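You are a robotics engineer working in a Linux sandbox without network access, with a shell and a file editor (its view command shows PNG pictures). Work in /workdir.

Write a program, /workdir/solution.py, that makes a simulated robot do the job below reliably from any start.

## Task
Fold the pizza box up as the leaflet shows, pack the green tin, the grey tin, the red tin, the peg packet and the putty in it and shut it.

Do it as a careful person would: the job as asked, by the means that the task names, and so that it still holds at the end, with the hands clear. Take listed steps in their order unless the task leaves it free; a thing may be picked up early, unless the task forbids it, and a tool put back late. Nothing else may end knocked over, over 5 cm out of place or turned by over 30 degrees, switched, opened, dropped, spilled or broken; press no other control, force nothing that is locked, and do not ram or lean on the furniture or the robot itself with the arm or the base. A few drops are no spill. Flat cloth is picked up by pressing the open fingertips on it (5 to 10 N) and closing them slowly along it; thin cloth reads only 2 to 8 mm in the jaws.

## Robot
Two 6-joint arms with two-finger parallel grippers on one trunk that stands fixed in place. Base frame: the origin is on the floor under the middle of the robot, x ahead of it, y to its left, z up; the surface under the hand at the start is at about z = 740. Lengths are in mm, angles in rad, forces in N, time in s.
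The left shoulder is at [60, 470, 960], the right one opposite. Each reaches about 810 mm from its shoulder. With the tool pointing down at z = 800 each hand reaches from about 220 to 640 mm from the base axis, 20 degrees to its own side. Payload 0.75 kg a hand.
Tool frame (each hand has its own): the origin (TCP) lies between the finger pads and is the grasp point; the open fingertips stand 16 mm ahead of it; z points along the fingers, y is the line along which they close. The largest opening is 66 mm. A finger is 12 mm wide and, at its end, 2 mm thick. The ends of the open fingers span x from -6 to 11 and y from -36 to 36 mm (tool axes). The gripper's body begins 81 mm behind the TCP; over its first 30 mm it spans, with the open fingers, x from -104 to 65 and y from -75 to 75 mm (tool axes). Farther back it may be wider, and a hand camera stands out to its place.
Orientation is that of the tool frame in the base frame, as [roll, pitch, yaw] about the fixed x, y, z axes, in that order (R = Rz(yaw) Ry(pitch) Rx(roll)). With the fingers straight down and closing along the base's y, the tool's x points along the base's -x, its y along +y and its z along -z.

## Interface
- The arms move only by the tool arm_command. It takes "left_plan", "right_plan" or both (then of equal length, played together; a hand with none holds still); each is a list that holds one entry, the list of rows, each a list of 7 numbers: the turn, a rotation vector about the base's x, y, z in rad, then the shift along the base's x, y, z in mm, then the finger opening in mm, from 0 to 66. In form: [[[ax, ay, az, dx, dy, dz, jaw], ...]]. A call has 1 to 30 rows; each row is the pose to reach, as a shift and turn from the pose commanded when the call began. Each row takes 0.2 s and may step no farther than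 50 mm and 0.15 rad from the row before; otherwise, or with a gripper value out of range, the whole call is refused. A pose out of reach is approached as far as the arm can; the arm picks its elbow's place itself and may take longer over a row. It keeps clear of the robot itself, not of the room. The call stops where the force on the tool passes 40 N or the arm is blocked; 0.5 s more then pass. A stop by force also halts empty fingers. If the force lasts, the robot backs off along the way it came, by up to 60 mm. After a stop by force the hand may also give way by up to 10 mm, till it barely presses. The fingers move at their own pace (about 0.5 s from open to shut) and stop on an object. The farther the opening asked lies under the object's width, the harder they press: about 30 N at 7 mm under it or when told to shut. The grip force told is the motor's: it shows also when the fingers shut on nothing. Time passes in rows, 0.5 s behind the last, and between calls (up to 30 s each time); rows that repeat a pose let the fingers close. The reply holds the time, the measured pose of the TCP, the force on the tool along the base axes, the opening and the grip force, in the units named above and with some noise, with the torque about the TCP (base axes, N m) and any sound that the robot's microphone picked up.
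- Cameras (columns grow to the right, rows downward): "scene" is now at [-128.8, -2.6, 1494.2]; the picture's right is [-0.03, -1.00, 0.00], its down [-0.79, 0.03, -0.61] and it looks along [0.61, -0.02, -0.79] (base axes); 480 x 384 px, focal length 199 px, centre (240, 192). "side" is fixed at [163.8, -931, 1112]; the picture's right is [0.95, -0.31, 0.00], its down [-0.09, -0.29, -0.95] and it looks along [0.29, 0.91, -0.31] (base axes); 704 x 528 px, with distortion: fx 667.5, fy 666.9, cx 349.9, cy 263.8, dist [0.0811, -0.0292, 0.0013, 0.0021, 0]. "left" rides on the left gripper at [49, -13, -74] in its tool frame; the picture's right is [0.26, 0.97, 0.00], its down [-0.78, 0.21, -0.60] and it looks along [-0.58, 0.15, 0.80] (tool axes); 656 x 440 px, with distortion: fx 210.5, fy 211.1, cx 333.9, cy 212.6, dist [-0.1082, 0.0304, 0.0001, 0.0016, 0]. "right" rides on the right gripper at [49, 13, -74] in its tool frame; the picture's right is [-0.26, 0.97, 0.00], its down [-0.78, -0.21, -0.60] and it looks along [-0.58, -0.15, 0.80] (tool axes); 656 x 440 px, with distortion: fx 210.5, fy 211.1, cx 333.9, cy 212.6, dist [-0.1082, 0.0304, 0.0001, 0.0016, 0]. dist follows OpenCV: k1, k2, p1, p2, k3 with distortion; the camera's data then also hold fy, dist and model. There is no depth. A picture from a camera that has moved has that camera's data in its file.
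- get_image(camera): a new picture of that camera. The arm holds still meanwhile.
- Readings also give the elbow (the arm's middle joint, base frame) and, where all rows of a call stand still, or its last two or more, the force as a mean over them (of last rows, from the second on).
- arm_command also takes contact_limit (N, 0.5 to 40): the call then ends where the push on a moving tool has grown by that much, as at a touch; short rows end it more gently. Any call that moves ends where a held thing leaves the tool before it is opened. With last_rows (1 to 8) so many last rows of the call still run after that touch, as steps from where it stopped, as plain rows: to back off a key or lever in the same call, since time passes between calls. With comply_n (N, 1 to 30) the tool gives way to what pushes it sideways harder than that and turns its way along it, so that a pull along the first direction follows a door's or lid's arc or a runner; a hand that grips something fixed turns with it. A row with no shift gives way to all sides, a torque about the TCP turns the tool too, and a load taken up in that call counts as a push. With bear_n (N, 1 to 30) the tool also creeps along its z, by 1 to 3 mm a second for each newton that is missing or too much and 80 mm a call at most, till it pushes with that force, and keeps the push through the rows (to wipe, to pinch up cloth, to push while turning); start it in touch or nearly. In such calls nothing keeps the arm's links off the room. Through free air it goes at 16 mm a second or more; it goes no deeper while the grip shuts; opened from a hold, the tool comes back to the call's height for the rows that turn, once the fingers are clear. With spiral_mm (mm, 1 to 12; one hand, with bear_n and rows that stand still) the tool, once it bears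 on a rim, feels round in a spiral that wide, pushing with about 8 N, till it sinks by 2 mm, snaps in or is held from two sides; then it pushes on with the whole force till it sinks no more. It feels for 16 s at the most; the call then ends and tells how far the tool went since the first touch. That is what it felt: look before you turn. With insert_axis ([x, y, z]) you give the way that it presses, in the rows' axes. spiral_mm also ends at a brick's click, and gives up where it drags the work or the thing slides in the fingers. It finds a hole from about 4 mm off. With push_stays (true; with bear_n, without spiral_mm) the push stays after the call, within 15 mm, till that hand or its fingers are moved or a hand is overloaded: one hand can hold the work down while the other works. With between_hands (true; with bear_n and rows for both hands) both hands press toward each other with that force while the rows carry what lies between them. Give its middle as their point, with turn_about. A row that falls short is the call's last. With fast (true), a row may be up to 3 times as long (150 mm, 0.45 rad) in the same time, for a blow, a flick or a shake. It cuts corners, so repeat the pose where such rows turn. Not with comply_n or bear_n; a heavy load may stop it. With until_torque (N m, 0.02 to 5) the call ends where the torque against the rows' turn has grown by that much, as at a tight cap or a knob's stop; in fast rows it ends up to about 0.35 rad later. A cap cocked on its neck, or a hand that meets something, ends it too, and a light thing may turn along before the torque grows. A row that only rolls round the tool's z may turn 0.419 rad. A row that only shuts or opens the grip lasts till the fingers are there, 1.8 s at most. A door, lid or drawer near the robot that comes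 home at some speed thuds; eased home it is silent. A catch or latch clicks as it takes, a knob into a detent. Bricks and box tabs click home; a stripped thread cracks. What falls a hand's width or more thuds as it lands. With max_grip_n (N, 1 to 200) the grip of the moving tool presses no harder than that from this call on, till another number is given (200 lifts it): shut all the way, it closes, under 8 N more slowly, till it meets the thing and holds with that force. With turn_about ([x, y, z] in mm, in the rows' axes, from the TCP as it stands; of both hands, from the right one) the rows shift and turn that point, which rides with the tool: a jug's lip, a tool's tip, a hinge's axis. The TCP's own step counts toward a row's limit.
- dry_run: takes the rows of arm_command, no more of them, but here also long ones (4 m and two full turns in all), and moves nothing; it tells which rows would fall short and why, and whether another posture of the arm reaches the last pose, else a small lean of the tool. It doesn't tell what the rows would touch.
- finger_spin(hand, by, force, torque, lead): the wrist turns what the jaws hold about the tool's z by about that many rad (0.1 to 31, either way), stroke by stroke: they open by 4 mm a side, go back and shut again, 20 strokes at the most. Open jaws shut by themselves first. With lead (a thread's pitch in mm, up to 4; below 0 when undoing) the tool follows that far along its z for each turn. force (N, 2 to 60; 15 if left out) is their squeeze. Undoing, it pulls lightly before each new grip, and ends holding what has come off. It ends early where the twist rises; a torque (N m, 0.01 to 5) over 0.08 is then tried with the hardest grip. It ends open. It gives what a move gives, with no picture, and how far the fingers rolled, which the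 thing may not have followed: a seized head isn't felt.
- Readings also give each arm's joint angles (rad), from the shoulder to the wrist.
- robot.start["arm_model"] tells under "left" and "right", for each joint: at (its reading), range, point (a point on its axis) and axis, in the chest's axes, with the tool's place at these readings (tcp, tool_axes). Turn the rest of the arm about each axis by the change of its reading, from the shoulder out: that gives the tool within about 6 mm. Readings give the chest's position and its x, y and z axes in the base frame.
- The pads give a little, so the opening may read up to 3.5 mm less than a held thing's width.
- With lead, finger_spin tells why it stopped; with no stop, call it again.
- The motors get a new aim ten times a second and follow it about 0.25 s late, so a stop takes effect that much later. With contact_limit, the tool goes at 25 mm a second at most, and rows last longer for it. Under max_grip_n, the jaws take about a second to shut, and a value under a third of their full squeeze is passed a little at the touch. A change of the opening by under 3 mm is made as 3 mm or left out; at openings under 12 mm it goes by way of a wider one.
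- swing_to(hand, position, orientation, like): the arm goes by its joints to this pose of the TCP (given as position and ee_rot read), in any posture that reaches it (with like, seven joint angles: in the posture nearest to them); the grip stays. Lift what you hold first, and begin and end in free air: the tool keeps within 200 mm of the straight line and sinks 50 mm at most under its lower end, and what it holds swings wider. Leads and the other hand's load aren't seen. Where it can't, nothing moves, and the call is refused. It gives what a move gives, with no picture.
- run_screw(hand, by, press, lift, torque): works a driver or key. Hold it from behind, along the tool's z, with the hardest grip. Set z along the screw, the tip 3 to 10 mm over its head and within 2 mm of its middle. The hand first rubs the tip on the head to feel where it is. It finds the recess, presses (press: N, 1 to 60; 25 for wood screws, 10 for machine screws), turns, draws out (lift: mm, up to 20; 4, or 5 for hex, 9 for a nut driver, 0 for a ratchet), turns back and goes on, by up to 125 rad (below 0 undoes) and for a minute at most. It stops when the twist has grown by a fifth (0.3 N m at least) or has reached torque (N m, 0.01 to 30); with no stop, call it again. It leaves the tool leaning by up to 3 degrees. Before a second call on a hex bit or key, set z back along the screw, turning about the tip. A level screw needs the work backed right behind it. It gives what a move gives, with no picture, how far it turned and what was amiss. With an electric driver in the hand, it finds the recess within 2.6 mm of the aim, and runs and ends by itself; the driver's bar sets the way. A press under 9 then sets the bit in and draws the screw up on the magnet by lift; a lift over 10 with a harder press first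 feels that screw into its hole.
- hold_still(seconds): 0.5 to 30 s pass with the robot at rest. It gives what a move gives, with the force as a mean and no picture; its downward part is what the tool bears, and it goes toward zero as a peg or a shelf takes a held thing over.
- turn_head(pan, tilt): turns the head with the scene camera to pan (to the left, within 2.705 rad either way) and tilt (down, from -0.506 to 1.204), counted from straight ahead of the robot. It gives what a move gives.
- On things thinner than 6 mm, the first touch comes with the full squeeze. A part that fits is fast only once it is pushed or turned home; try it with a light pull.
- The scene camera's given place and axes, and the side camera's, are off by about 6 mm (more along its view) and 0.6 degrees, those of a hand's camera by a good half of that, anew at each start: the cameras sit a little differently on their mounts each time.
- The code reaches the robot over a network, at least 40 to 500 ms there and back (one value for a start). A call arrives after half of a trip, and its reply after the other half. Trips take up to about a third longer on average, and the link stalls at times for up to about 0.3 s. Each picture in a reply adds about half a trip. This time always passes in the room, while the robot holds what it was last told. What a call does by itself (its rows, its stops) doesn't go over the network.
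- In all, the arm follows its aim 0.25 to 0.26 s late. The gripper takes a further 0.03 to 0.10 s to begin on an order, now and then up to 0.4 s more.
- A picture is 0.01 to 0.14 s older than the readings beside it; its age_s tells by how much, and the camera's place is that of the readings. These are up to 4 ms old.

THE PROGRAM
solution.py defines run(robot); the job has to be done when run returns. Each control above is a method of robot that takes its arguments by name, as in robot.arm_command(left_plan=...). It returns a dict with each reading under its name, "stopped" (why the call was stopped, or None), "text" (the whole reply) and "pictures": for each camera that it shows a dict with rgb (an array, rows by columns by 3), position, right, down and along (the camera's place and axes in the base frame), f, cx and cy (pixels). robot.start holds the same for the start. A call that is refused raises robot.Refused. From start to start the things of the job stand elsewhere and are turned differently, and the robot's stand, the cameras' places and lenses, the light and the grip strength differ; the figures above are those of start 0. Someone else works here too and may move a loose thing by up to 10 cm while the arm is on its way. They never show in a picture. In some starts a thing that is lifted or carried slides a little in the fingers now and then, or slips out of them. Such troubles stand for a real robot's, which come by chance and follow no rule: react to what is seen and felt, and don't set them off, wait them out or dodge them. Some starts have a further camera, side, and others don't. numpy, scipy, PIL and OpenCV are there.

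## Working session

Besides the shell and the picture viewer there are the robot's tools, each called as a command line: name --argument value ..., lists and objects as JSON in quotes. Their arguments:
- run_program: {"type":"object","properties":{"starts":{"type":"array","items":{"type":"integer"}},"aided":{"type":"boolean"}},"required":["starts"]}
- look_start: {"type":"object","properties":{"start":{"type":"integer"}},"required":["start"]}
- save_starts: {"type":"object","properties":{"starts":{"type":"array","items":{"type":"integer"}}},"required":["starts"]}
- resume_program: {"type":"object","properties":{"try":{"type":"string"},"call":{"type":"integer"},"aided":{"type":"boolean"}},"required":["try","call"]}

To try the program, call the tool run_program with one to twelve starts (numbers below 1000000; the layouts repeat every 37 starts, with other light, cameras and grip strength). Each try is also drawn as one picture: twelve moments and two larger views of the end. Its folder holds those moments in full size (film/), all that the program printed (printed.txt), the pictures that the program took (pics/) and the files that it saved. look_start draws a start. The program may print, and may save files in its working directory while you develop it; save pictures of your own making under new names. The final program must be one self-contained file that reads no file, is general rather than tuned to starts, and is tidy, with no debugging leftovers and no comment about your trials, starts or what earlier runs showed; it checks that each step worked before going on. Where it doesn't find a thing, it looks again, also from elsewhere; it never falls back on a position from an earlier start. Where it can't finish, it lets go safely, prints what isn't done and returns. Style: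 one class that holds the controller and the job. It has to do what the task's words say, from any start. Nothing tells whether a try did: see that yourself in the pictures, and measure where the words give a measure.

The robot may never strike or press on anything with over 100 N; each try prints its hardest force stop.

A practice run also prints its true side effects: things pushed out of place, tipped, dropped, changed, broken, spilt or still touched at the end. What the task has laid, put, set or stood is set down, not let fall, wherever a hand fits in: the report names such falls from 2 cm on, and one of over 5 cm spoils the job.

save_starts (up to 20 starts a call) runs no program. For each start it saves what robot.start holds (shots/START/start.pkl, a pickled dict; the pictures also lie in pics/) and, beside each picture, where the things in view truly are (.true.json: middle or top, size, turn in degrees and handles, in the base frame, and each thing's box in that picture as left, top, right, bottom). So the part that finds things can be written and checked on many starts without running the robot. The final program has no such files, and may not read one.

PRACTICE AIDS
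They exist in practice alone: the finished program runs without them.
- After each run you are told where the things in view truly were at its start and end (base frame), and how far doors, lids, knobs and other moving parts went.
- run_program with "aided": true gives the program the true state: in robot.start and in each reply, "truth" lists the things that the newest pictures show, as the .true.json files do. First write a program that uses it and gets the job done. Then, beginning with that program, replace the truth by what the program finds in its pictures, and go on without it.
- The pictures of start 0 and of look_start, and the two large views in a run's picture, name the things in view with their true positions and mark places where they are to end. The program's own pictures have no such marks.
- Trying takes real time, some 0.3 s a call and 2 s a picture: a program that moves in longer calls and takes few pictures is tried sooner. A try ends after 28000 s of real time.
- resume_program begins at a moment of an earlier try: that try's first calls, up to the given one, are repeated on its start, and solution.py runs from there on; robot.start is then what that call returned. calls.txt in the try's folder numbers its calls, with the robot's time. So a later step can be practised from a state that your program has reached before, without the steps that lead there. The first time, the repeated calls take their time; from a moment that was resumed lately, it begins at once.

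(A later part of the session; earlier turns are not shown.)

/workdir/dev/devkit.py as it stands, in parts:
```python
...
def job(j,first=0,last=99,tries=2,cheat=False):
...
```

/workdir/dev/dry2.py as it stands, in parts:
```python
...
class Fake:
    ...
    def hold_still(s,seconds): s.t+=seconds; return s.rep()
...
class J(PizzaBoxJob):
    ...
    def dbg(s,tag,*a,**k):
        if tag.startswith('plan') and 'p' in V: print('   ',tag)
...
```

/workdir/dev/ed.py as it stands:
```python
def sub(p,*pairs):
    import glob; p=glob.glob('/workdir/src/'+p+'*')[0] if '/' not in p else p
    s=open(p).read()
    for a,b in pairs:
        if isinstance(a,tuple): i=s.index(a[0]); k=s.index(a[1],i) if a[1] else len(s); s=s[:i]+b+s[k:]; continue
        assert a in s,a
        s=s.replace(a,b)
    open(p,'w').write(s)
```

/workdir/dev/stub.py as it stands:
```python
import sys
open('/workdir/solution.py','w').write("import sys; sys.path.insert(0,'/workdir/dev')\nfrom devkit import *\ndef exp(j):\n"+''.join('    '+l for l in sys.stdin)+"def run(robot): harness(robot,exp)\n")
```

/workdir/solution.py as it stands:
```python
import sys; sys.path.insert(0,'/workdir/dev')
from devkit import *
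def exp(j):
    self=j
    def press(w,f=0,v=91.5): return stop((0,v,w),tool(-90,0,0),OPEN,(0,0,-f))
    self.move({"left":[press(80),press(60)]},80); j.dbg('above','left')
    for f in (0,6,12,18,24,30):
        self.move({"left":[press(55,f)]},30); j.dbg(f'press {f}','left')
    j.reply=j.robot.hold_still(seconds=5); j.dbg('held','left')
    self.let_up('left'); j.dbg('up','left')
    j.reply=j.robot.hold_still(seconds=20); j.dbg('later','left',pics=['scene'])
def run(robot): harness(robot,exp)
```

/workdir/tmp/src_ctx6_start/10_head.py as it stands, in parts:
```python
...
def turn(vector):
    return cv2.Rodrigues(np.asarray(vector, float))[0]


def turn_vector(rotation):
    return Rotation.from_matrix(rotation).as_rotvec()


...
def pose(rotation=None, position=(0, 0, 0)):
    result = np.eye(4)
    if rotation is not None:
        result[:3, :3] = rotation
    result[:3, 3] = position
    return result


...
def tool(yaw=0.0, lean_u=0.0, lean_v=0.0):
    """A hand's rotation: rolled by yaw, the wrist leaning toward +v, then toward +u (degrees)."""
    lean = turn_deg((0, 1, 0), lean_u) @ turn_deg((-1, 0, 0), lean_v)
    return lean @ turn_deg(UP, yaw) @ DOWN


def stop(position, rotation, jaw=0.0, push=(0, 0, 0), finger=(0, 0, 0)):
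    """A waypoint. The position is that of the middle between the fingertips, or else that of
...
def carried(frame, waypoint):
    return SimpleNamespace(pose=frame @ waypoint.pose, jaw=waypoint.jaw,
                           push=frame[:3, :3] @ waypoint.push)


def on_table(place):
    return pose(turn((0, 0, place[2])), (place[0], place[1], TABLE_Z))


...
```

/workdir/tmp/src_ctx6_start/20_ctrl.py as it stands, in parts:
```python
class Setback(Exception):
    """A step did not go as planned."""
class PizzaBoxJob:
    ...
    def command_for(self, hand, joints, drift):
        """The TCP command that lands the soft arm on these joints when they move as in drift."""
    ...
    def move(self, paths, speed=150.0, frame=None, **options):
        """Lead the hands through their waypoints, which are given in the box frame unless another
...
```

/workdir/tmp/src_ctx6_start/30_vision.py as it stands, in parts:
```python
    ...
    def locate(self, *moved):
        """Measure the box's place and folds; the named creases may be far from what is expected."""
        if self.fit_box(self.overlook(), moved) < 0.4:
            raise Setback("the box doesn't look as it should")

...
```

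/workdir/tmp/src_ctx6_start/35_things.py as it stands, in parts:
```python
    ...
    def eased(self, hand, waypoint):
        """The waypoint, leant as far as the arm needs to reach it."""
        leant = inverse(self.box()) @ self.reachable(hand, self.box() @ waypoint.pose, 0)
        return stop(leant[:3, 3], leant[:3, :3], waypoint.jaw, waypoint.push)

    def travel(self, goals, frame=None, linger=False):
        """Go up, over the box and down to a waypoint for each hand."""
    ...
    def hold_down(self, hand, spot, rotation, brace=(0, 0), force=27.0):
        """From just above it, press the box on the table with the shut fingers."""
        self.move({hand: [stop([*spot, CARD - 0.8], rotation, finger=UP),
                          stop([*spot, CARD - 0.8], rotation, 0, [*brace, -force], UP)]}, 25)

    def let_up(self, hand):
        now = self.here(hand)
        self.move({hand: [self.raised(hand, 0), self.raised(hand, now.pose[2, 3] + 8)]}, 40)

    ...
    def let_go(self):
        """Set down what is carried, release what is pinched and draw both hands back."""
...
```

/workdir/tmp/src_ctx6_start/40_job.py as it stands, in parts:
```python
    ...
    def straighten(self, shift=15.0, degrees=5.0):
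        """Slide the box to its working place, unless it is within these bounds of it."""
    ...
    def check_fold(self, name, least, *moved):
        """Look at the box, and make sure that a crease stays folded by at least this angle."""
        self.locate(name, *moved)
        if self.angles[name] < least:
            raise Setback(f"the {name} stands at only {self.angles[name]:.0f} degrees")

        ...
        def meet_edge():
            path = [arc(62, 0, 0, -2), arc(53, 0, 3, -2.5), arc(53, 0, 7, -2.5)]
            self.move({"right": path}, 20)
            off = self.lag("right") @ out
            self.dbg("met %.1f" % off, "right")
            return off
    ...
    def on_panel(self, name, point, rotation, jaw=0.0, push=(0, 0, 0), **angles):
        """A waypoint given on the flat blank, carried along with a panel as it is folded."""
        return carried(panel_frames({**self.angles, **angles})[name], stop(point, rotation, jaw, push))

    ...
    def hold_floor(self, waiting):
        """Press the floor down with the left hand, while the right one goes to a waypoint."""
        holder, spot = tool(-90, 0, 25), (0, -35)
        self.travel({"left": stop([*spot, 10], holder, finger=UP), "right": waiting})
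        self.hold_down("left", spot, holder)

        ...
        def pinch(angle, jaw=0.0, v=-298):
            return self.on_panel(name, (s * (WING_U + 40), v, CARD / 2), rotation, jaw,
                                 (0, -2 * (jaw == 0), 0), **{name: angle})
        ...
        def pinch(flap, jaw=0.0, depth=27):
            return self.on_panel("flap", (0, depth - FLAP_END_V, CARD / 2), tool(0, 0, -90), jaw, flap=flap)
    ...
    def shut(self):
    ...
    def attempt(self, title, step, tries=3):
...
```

resume_program --try "052_start12" --call 173 --aided true

```text
start 12: the program ran to its end; ended at 490 s after 11 calls; force stops 0; side effects: pz box is still touched; picture: runs/055_start12/film.png
truly, at the start (base frame, mm): pizza box middle [299.0, -45.0, 741.0], turned 148.0 degrees; green tin middle [675.0, 161.0, 752.0], turned 135.0 degrees; pizza box inside top [298.0, -47.0, 743.0], turned 148.0 degrees; grey tin middle [534.0, 82.0, 752.0], turned 89.0 degrees; red tin middle [569.0, 171.0, 752.0], turned 141.0 degrees; peg packet middle [525.0, -112.0, 749.0], turned -51.0 degrees; putty middle [499.0, -227.0, 750.0], turned -77.0 degrees; pizza box left side middle [399.0, -108.0, 741.0], turned to -0.0 degrees (shut 90.0, open 0.0); pizza box left back ear middle [335.0, -212.0, 741.0], turned to 0.0 degrees (shut 90.0, open 0.0); pizza box back wall middle [234.0, -150.0, 741.0], turned to -0.0 degrees (shut 90.0, open 0.0); pizza box left front ear middle [464.0, -3.0, 741.0], turned to -0.0 degrees (shut 90.0, open 0.0); pizza box left lid wing middle [262.0, -310.0, 741.0], turned to 0.0 degrees (shut 90.0, open 0.0); pizza box right front ear middle [263.0, 121.0, 741.0], turned to -0.0 degrees (shut 90.0, open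 0.0); pizza box inner wall middle [395.0, 110.0, 741.0], turned to -0.0 degrees (shut 90.0, open 0.0); pizza box lid middle [172.0, -250.0, 741.0], turned to 0.0 degrees (shut 90.0, open 0.0); pizza box wall top middle [380.0, 85.0, 741.0], turned to -0.0 degrees (shut 90.0, open 0.0)
truly, at the end (base frame, mm): pizza box middle [399.0, -11.0, 741.0], turned 178.0 degrees; green tin middle [675.0, 161.0, 752.0], turned 135.0 degrees; pizza box inside top [399.0, -12.0, 743.0], turned 178.0 degrees; grey tin middle [519.0, 189.0, 752.0], turned 88.0 degrees; red tin middle [569.0, 171.0, 752.0], turned 141.0 degrees; peg packet middle [569.0, -282.0, 749.0], turned -61.0 degrees; putty middle [525.0, -375.0, 750.0], turned -122.0 degrees; pizza box wall top middle [403.0, 83.0, 795.0], turned to 90.1 degrees (shut 90.0, open 0.0); pizza box inner wall middle [402.0, 79.0, 768.0], turned to 89.1 degrees (shut 90.0, open 0.0); pizza box front wall middle [403.0, 86.0, 768.0], turned to 89.5 degrees (shut 90.0, open 0.0); pizza box back wall middle [393.0, -134.0, 742.0], turned to 0.3 degrees (shut 90.0, open 0.0); pizza box right front ear middle [340.0, 85.0, 768.0], turned to 89.6 degrees (shut 90.0, open 0.0); pizza box left front ear middle [465.0, 80.0, 768.0], turned to 89.6 degrees (shut 90.0, open 0.0); pizza box right side middle [307.0, -7.0, 768.0], turned to 89.2 degrees (shut 90.0, open 0.0); pizza box right back ear middle [301.0, -129.0, 768.0], turned to -1.0 degrees (shut 90.0, open 0.0); pizza box left side middle [490.0, -15.0, 768.0], turned to 89.2 degrees (shut 90.0, open 0.0)
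truly, parts that move: pizza box left side turns from 90 (shut) to 0 (open) degrees: -0 at the start, -0 to 141 on the way, 89.2 at the end; pizza box left back ear turns from 90 (shut) to 0 (open) degrees: 0 at the start, -13.1 to 0.1 on the way, -0.9 at the end; pizza box back wall turns from 90 (shut) to 0 (open) degrees: -0 at the start, -0 to 0.3 on the way, 0.3 at the end; pizza box left front ear turns from 90 (shut) to 0 (open) degrees: -0 at the start, -14.9 to 149.8 on the way, 89.6 at the end; pizza box left lid wing turns from 90 (shut) to 0 (open) degrees: 0 at the start, 0 to 0.2 on the way, 0.2 at the end; pizza box right front ear turns from 90 (shut) to 0 (open) degrees: -0 at the start, -15.2 to 150 on the way, 89.6 at the end; pizza box inner wall turns from 90 (shut) to 0 (open) degrees: -0 at the start, -0 to 110.7 on the way, 89.1 at the end; pizza box lid turns from 90 (shut) to 0 (open) degrees: 0 at the start, -0.2 to 0 on the way, -0 at the end
```

```bash
cd /workdir && ./o | cut -c1-240
```

```text
== /workdir/runs/055_start12
[174] above L [-1.6 90.5 60.8] e[-1.6 -1.   0.8] g64 f[0 0 2] | box=399 -11 741 y-2 t0 front=90 inner=102 top=77
[175] press 0 L [-1.1 90.3 57.2] e[-1.1 -1.2  2.2] g64 f[ 0 -1  6] |
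  ** call 176 heard click, click
[176] press 6 L [-1.1 90.2 56.6] e[-1.1 -1.3  1.6] g64 f[-4  4 11] | inner=99 top=81
[177] press 12 L [-1.3 90.1 56.4] e[-1.3 -1.4  1.4] g64 f[ 2 -2 17] |
[178] press 18 L [-1.3 90.  56.2] e[-1.3 -1.5  1.2] g64 f[ 3 -4 20] | inner=98
[179] press 24 L [-1.3 90.  55.8] e[-1.3 -1.5  0.8] g64 f[ 0  0 25] | inner=95 top=84
[180] press 30 L [-1.3 89.7 55.4] e[-1.3 -1.8  0.4] g64 f[ 1 -1 31] | inner=90 top=89
[181] held L [-1.3 89.8 55.3] e[-1.3 -1.7  0.3] g64 f[ 3 -3 34] | inner=89 top=90
[182] up L [-0.6 90.3 62.3] e[-0.6 -1.2 -0.7] g64 f[ 1  1 -4] |
[184] later L [ 1.5 88.6 68. ] e[ 1.5 -2.9  5. ] g64 f[ 1 -2 -2] | NBE=-1.0
real 54
```

```bash
cd /workdir && ./py - <<'E'
from ed import sub
sub('20',("""            arm.command = self.command_for(hand, arm.joints, arm.drift)
            rows.append(""","""            arm.command = step_toward(arm.command, self.command_for(hand, arm.joints, arm.drift))
            rows.append("""))
sub('10',("""def cos(degrees):""","""def step_toward(start, end):
    \"\"\"The end pose, or the pose on the way to it that one row may reach.\"\"\"
    shift, spin = end[:3, 3] - start[:3, 3], turn_vector(end[:3, :3] @ start[:3, :3].T)
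    share = 1 / max(1, np.linalg.norm(shift) / ROW_SHIFT, np.linalg.norm(spin) / ROW_TURN)
    return pose(turn(share * spin) @ start[:3, :3], start[:3, 3] + share * shift)


def cos(degrees):"""),
("ROW_TIME = 0.2","ROW_TIME, ROW_SHIFT, ROW_TURN = 0.2, 48.0, 0.14"),
("[(-50, 40), (0, 40), (50, 40)]","[(-54, 32), (0, 44), (54, 32)]"),
("[(-36, -36), (36, -36)]","[(-36, -40), (36, -40)]"))
sub('35',("range(-64, 45, 18)","range(-64, 45, 12)"),("np.linalg.norm(homes - (u, v), axis=1).min()","1.5 * np.linalg.norm(homes - (u, v), axis=1).min()"))
sub('40',
(("""                grips = {"left": self.eased("left", stop((0, 60, 2)""","""            self.dbg("dragged\""""),
"""                grips = {"left": self.eased("left", stop((0, 60, 2), tool(0, 0, 10), 0, (0, 0, -9))),
                         "right": self.eased("right", stop((60, -195, 2), tool(0, 6, 0), 0, (0, 0, -9)))}
                self.travel({hand: stop(grip.pose[:3, 3] + 8 * UP, grip.pose[:3, :3]) for hand, grip in grips.items()})
            self.move({hand: [carried(on_table(self.place + t * error), grip) for t in np.linspace(0, 1, 6)]
                       for hand, grip in grips.items()}, 45, BASE)
            self.place = WORK_PLACE.copy()
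            self.dbg("dragging", *grips)
            self.move({hand: [carried(pose(None, self.lag(hand) * (-0.8, -0.8, 0)), grip)]
                       for hand, grip in grips.items()}, 45)
"""),
("self.straighten(6, 1.5)","self.straighten(8, 2)"),
(("""        self.hold_down("left", spot, holder, (4 * s, 0), 28)""","""        meet_edge()
        self.move({"right": [arc(53, a, n, 3, sink=9)"""),
"""        for force in (19, 21, 24, 24) if self.angles[name] < 8 else ():
            self.hold_down("left", spot, holder, ((force - 11) * s, 0))
            meet_edge()
            self.move({"right": [arc(52, a, n * force, f) for a, n, f in (
                (0, 1, -1), (10, 1, 7), (20, 0.95, 9), (30, 0.9, 9))]}, 45)
            self.dbg("lifted", "right", "left")
            held = self.lag("right") @ out > -12
            self.move({"right": [arc(52, 24, 9, 3), arc(52, 14, 2, -1)] * int(held)
                       + [arc(60, 14 if held else 36), arc(64, 14), arc(62, 0, sink=-4)]}, 60)
            if held:
                break
        self.hold_down("left", spot, holder, (3 * s, 0))
"""),
(("""        self.let_up("right")
        self.angles.update(front=90""","""    def on_panel("""),
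"""        self.let_up("right")
        self.angles.update(front=90, top=80, inner=100)
        self.check_fold("front", 80)

    def lock_front(self):
        def press(height, force=0.0):
            return stop((0, EAR_V - 1, height), tool(-90), OPEN, (0, 0, -force))
        self.travel({"left": press(WALL_H + 10)})
        self.move({"left": [press(WALL_H + 2), press(WALL_H + 2, 27)]}, 30)
        self.robot.hold_still(seconds=6)
        self.dbg("pressed", "left")
        self.let_up("left")
        self.angles.update(top=90, inner=90)
        if "click" not in self.sounds:
            raise Setback("the tabs haven't clicked home")

"""),
("""self.fold_front)]""","""self.fold_front), ("locking the front wall", self.lock_front)]"""))
E
cat dev/dry2.py | head -80; V=p python3 dev/dry2.py "[0,13]" | tail -40
```

```text
"""dry2.py layouts [first last] [dx,dy,ddeg]: whole job on a fake robot; reach and clearance warnings"""
import sys; sys.path.insert(0,'/workdir/dev')
from devkit import *
import devkit,io,contextlib
from scipy.spatial import cKDTree
src=open('/workdir/dev/dry.py').read(); exec(src[src.index('def cloud'):src.index('def note')])
first,last=(int(sys.argv[2]),int(sys.argv[3])) if len(sys.argv)>3 else (0,99)
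if len(sys.argv)>4: WORK_PLACE+=np.array(eval(sys.argv[4]))*(1,1,np.pi/180)
V=os.environ.get('V','')
class Fake:
    class Refused(Exception): pass
    def __init__(s,k): s.start=pickle.load(open(f'/workdir/shots/{k}/start.pkl','rb')); s.t=0; s.n=0
    def rep(s):
        r=dict(s.start); s.n+=1; r['heard']='click click'; r['stopped']=None
        for h in HANDS:
            T=j.chain(h,j.arms[h].joints)[0]@pose(None,-TIP); r[h+'_position']=T[:3,3]; r[h+'_ee_rot']=Rotation.from_matrix(T[:3,:3]).as_euler('xyz'); r[h+'_finger_gap']=max(j.arms[h].jaw,j.width)
        return r
    def arm_command(s,**k):
        s.t+=.5+.2*max(len(v[0]) for n,v in k.items() if n.endswith('plan'))
        for n,v in k.items():
            if n.endswith('plan'):
                p=np.vstack([np.zeros(7),v[0]]); R=Rotation.from_rotvec(p[:,:3]); a=(R[1:]*R[:-1].inv()).magnitude().max(); d=np.linalg.norm(np.diff(p[:,3:6],axis=0),axis=1).max()
                if a>.15 or d>50: print('ROW TOO LONG',j.title,n,a,d)
        return s.rep()
    def hold_still(s,seconds): s.t+=seconds; return s.rep()
    def swing_to(s,**k): return s.rep()
class J(PizzaBoxJob):
    width=2; pics=0
    def dbg(s,tag,*a,**k):
        if tag.startswith('plan') and 'p' in V: print('   ',tag)
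    def make_view(s,*a): pass
    def look(s,n): s.pics+=1
    def find_blank(s,v): s.place=s.true.copy(); return 1
    def calibrate(s,v): return [1]
    def fit_box(s,v,m):
        if np.hypot(*(s.place-WORK_PLACE)[:2])<20: s.place=WORK_PLACE.copy()
        return 1
    def spot(s,n,*a): return s.world[n],1
    def glance(s,h,n,p): s.things[n]=s.world[n]=p; return True
    def plan_carry(s,n,t): p=super().plan_carry(n,t); s.width=p.width-1; return p
    def carry(s,*a): super().carry(*a); s.width=2
    def note(s,k,v,lim,txt):
        k=(s.title,)+k
        if v<lim and v<s.worst.get(k,(1e9,))[0]: s.worst[k]=(v,txt)
    def play(s,rows,**o):
        n=max(map(len,rows.values()))
        for i in sorted({*range(0,n,2),n-1}) if n and first<=s.k else ():
            B={h:body(h,rows[h][i].pose,rows[h][i].jaw) if h in rows else body(h) for h in HANDS}
            for h in rows:
                T=rows[h][i].pose; P,t=B[h]; at=apply(inverse(s.box()),T[:3,3]).round()
                s.note((h,'slack'),s.slack(h,T),-.03,f'{s.joints_for(h,T).round(2)} {at}')
                z=np.where(t>0,P[:,2]-740,99); s.note((h,'table'),z.min(),10,f'{NM[t[z.argmin()]]} {at}')
                d=np.hypot(np.maximum(P[:,0]-STAND_X,0),np.maximum(np.abs(P[:,2]-STAND_Z+8)-8,0)); s.note((h,'stand'),d.min(),8,f'{NM[t[d.argmin()]]} {at}')
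                d=np.where(P[:,2]<1050,max(615,T[0,3]+25)+.45*(P[:,2]-740)-P[:,0],99); s.note((h,'leaflet'),d.min(),5,f'{NM[t[d.argmin()]]} {at}')
                Q=apply(inverse(s.box()),P[t>0])
                for name,F in panel_frames(s.angles).items() if 'b' in V else ():
                    L=apply(inverse(F),Q); d=np.where(within(PANELS[name].outline,L),np.abs(L[:,2]-1.4),99); s.note((h,name),d.min(),4,f'{NM[t[t>0][d.argmin()]]} {at}')
            d,k=cKDTree(B['left'][0]).query(B['right'][0],distance_upper_bound=12); m=d.argmin()
            if d[m]<12: s.note(('both','hands'),d[m],10,f"L {NM[B['left'][1][k[m]]]} R {NM[B['right'][1][m]]} {[apply(inverse(s.box()),rows[h][i].pose[:3,3]).round().tolist() for h in rows]}")
        return super().play(rows,**o)
for L in eval(sys.argv[1]):
    t0=time.time(); f=Fake(L); j=J(f); T={t['name']:t for g in glob.glob(f'/workdir/shots/{L}/pics/*.true.json') for t in json.load(open(g))['things']}
    b=T['pizza box']; j.true=np.array([*b['centre'][:2],np.radians(b['yaw']%360-180)]); j.worst={}
    j.world={n:np.array([*T[n]['centre'][:2],np.radians(T[n]['yaw'])*(not THINGS[n].round)]) for n in THINGS}
    for j.k,(j.title,step) in enumerate(j.steps()[:last+1]):
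        try: step()
        except Setback as e: print('SETBACK',L,j.title,e)
    print('layout',L,'calls',f.n,'time',round(f.t),'pics',j.pics,'cpu',round(time.time()-t0))
    for k,v in j.worst.items(): print('  ',*k,'%.2f'%v[0],v[1])
    plan putty [ 553.  -154.    -1.8] right lean (0, 10) w 34.0 to [ 574.  -190.     4.7] cost 37
    plan red tin [567. -24.  -0.] right lean (30, 0) w 33.0 to [ 574.  -280.     5.8] cost 77
    plan green tin [560. 147.   0.] left lean (-10, 0) w 33.0 to [395.   32.    5.2] cost 32
    plan grey tin [652. 121.  -0.] left lean (35, 0) w 33.0 to [574.  185.    0.5] cost 83
    plan grey tin [574.  185.    0.5] left lean (5, 0) w 33.0 to [341.   20.    0.5] cost 39
    plan red tin [ 574.  -280.     5.8] right lean (25, 0) w 33.0 to [449.  20.   1.] cost 77
    plan peg packet [ 599.  -389.     2.2] right lean (0, -10) w 36.0 to [431.  -52.    1.6] cost 43
    plan putty [ 574.  -190.     4.7] right lean (0, 0) w 34.0 to [359.  -52.    4.7] cost 59
layout 0 calls 255 time 743 pics 52 cpu 8
   packing the peg packet right leaflet 3.70 finger [ 204. -377.    8.]
    plan putty [ 557.  -326.    -1.1] right lean (0, 0) w 34.0 to [ 530.  -372.     1.3] cost 24
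    plan peg packet [ 551.  -118.     1.5] right lean (0, 10) w 36.0 to [ 574.  -190.     1.6] cost 45
    plan red tin [533. -41.  -0.] right lean (20, 0) w 33.0 to [ 574.  -280.     5.8] cost 54
    plan grey tin [487.  29.   0.] left lean (15, 0) w 33.0 to [525. 190.   0.] cost 33
    plan green tin [621. 206.   0.] left lean (10, 0) w 33.0 to [395.   32.    1.6] cost 50
    plan grey tin [525. 190.   0.] left lean (-5, 0) w 33.0 to [341.  20.   0.] cost 34
    plan red tin [ 574.  -280.     5.8] right lean (25, 0) w 33.0 to [449.  20.   1.] cost 77
    plan peg packet [ 574.  -190.     1.6] right lean (0, 0) w 36.0 to [431.  -52.    1.6] cost 63
    plan putty [ 530.  -372.     1.3] right lean (10, 0) w 34.0 to [359.  -52.    3.7] cost 33
layout 13 calls 262 time 764 pics 52 cpu 8
```

```bash
cd /workdir && ./py - <<'E'
from ed import sub
sub('40',(("""    def attempt(self""",None),'''    def attempt(self, title, step, tries=3):
        for retry in range(tries):
            try:
                if retry and step != self.survey:
                    self.locate(*self.loose)
                self.loose = ()
                step()
                return True
            except (Setback, self.robot.Refused) as trouble:
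                print(f"Trouble with {title}: {trouble}")
                with suppress(Setback, self.robot.Refused):
                    self.let_go()
        return False

    def run(self):
        steps = self.steps()
        while steps and self.attempt(*steps[0]):
            steps.pop(0)
        print("Not done: " + ", ".join(title for title, _ in steps) if steps else "The box is packed and shut.")
'''),
("""    def check_fold(self, name, least, *moved):
        \"\"\"Look at the box, and make sure that a crease stays folded by at least this angle.\"\"\"
        self.locate(name, *moved)
""","""    def begin_fold(self, *creases):
        self.straighten()
        self.loose = creases

    def check_fold(self, name, least):
        \"\"\"Look at the box, and make sure that a crease stays folded by at least this angle.\"\"\"
        self.locate(*self.loose)
"""),
("""        self.straighten()
        self.travel({"left": stop([*spot, 10], holder, finger=UP), "right": arc(62""","""        self.begin_fold(name)
        self.travel({"left": stop([*spot, 10], holder, finger=UP), "right": arc(62"""),
("""        self.straighten()
        if e < 0:""","""        self.begin_fold(name)
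        if e < 0:"""),
("""        self.let_up(other)
        self.locate()""","""        self.let_up(other)
        self.check_fold(name, 50)"""),
("""        self.straighten()
        self.travel({"right": stop([*spot, 10], holder""","""        self.begin_fold("front")
        self.travel({"right": stop([*spot, 10], holder"""),
("""        self.straighten()
        self.travel({"left": on_wall""","""        self.begin_fold("back", "lid")
        self.travel({"left": on_wall"""),
('"back", 20, "lid")','"back", 20)'),
("""        self.straighten()
        self.hold_floor(pinch(0, OPEN, -400))""","""        self.begin_fold(name, "back", "flap")
        self.hold_floor(pinch(0, OPEN, -400))"""),
('70, "back", "flap")','70)'),
("""        self.straighten()
        self.hold_floor(pinch(0, OPEN, -30))""","""        self.begin_fold("flap", "back")
        self.hold_floor(pinch(0, OPEN, -30))"""),
('45, "back")','45)'),
("""        self.locate()
        self.straighten()
        back, lid""","""        self.locate()
        self.begin_fold("lid")
        back, lid"""),
)
sub('10',("import re\n","import re\nfrom contextlib import suppress\n"))
sub('20',("        self.sounds = []\n","        self.sounds = []\n        self.loose = ()\n"))
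E
python3 dev/dry2.py "[2,7]" | tail; python3 dev/stub.py <<'E'
job(j)
E
```

```text
layout 2 calls 247 time 720 pics 52 cpu 9
   packing the putty right leaflet 3.14 finger [ 197. -170.    8.]
layout 7 calls 262 time 750 pics 52 cpu 9
```

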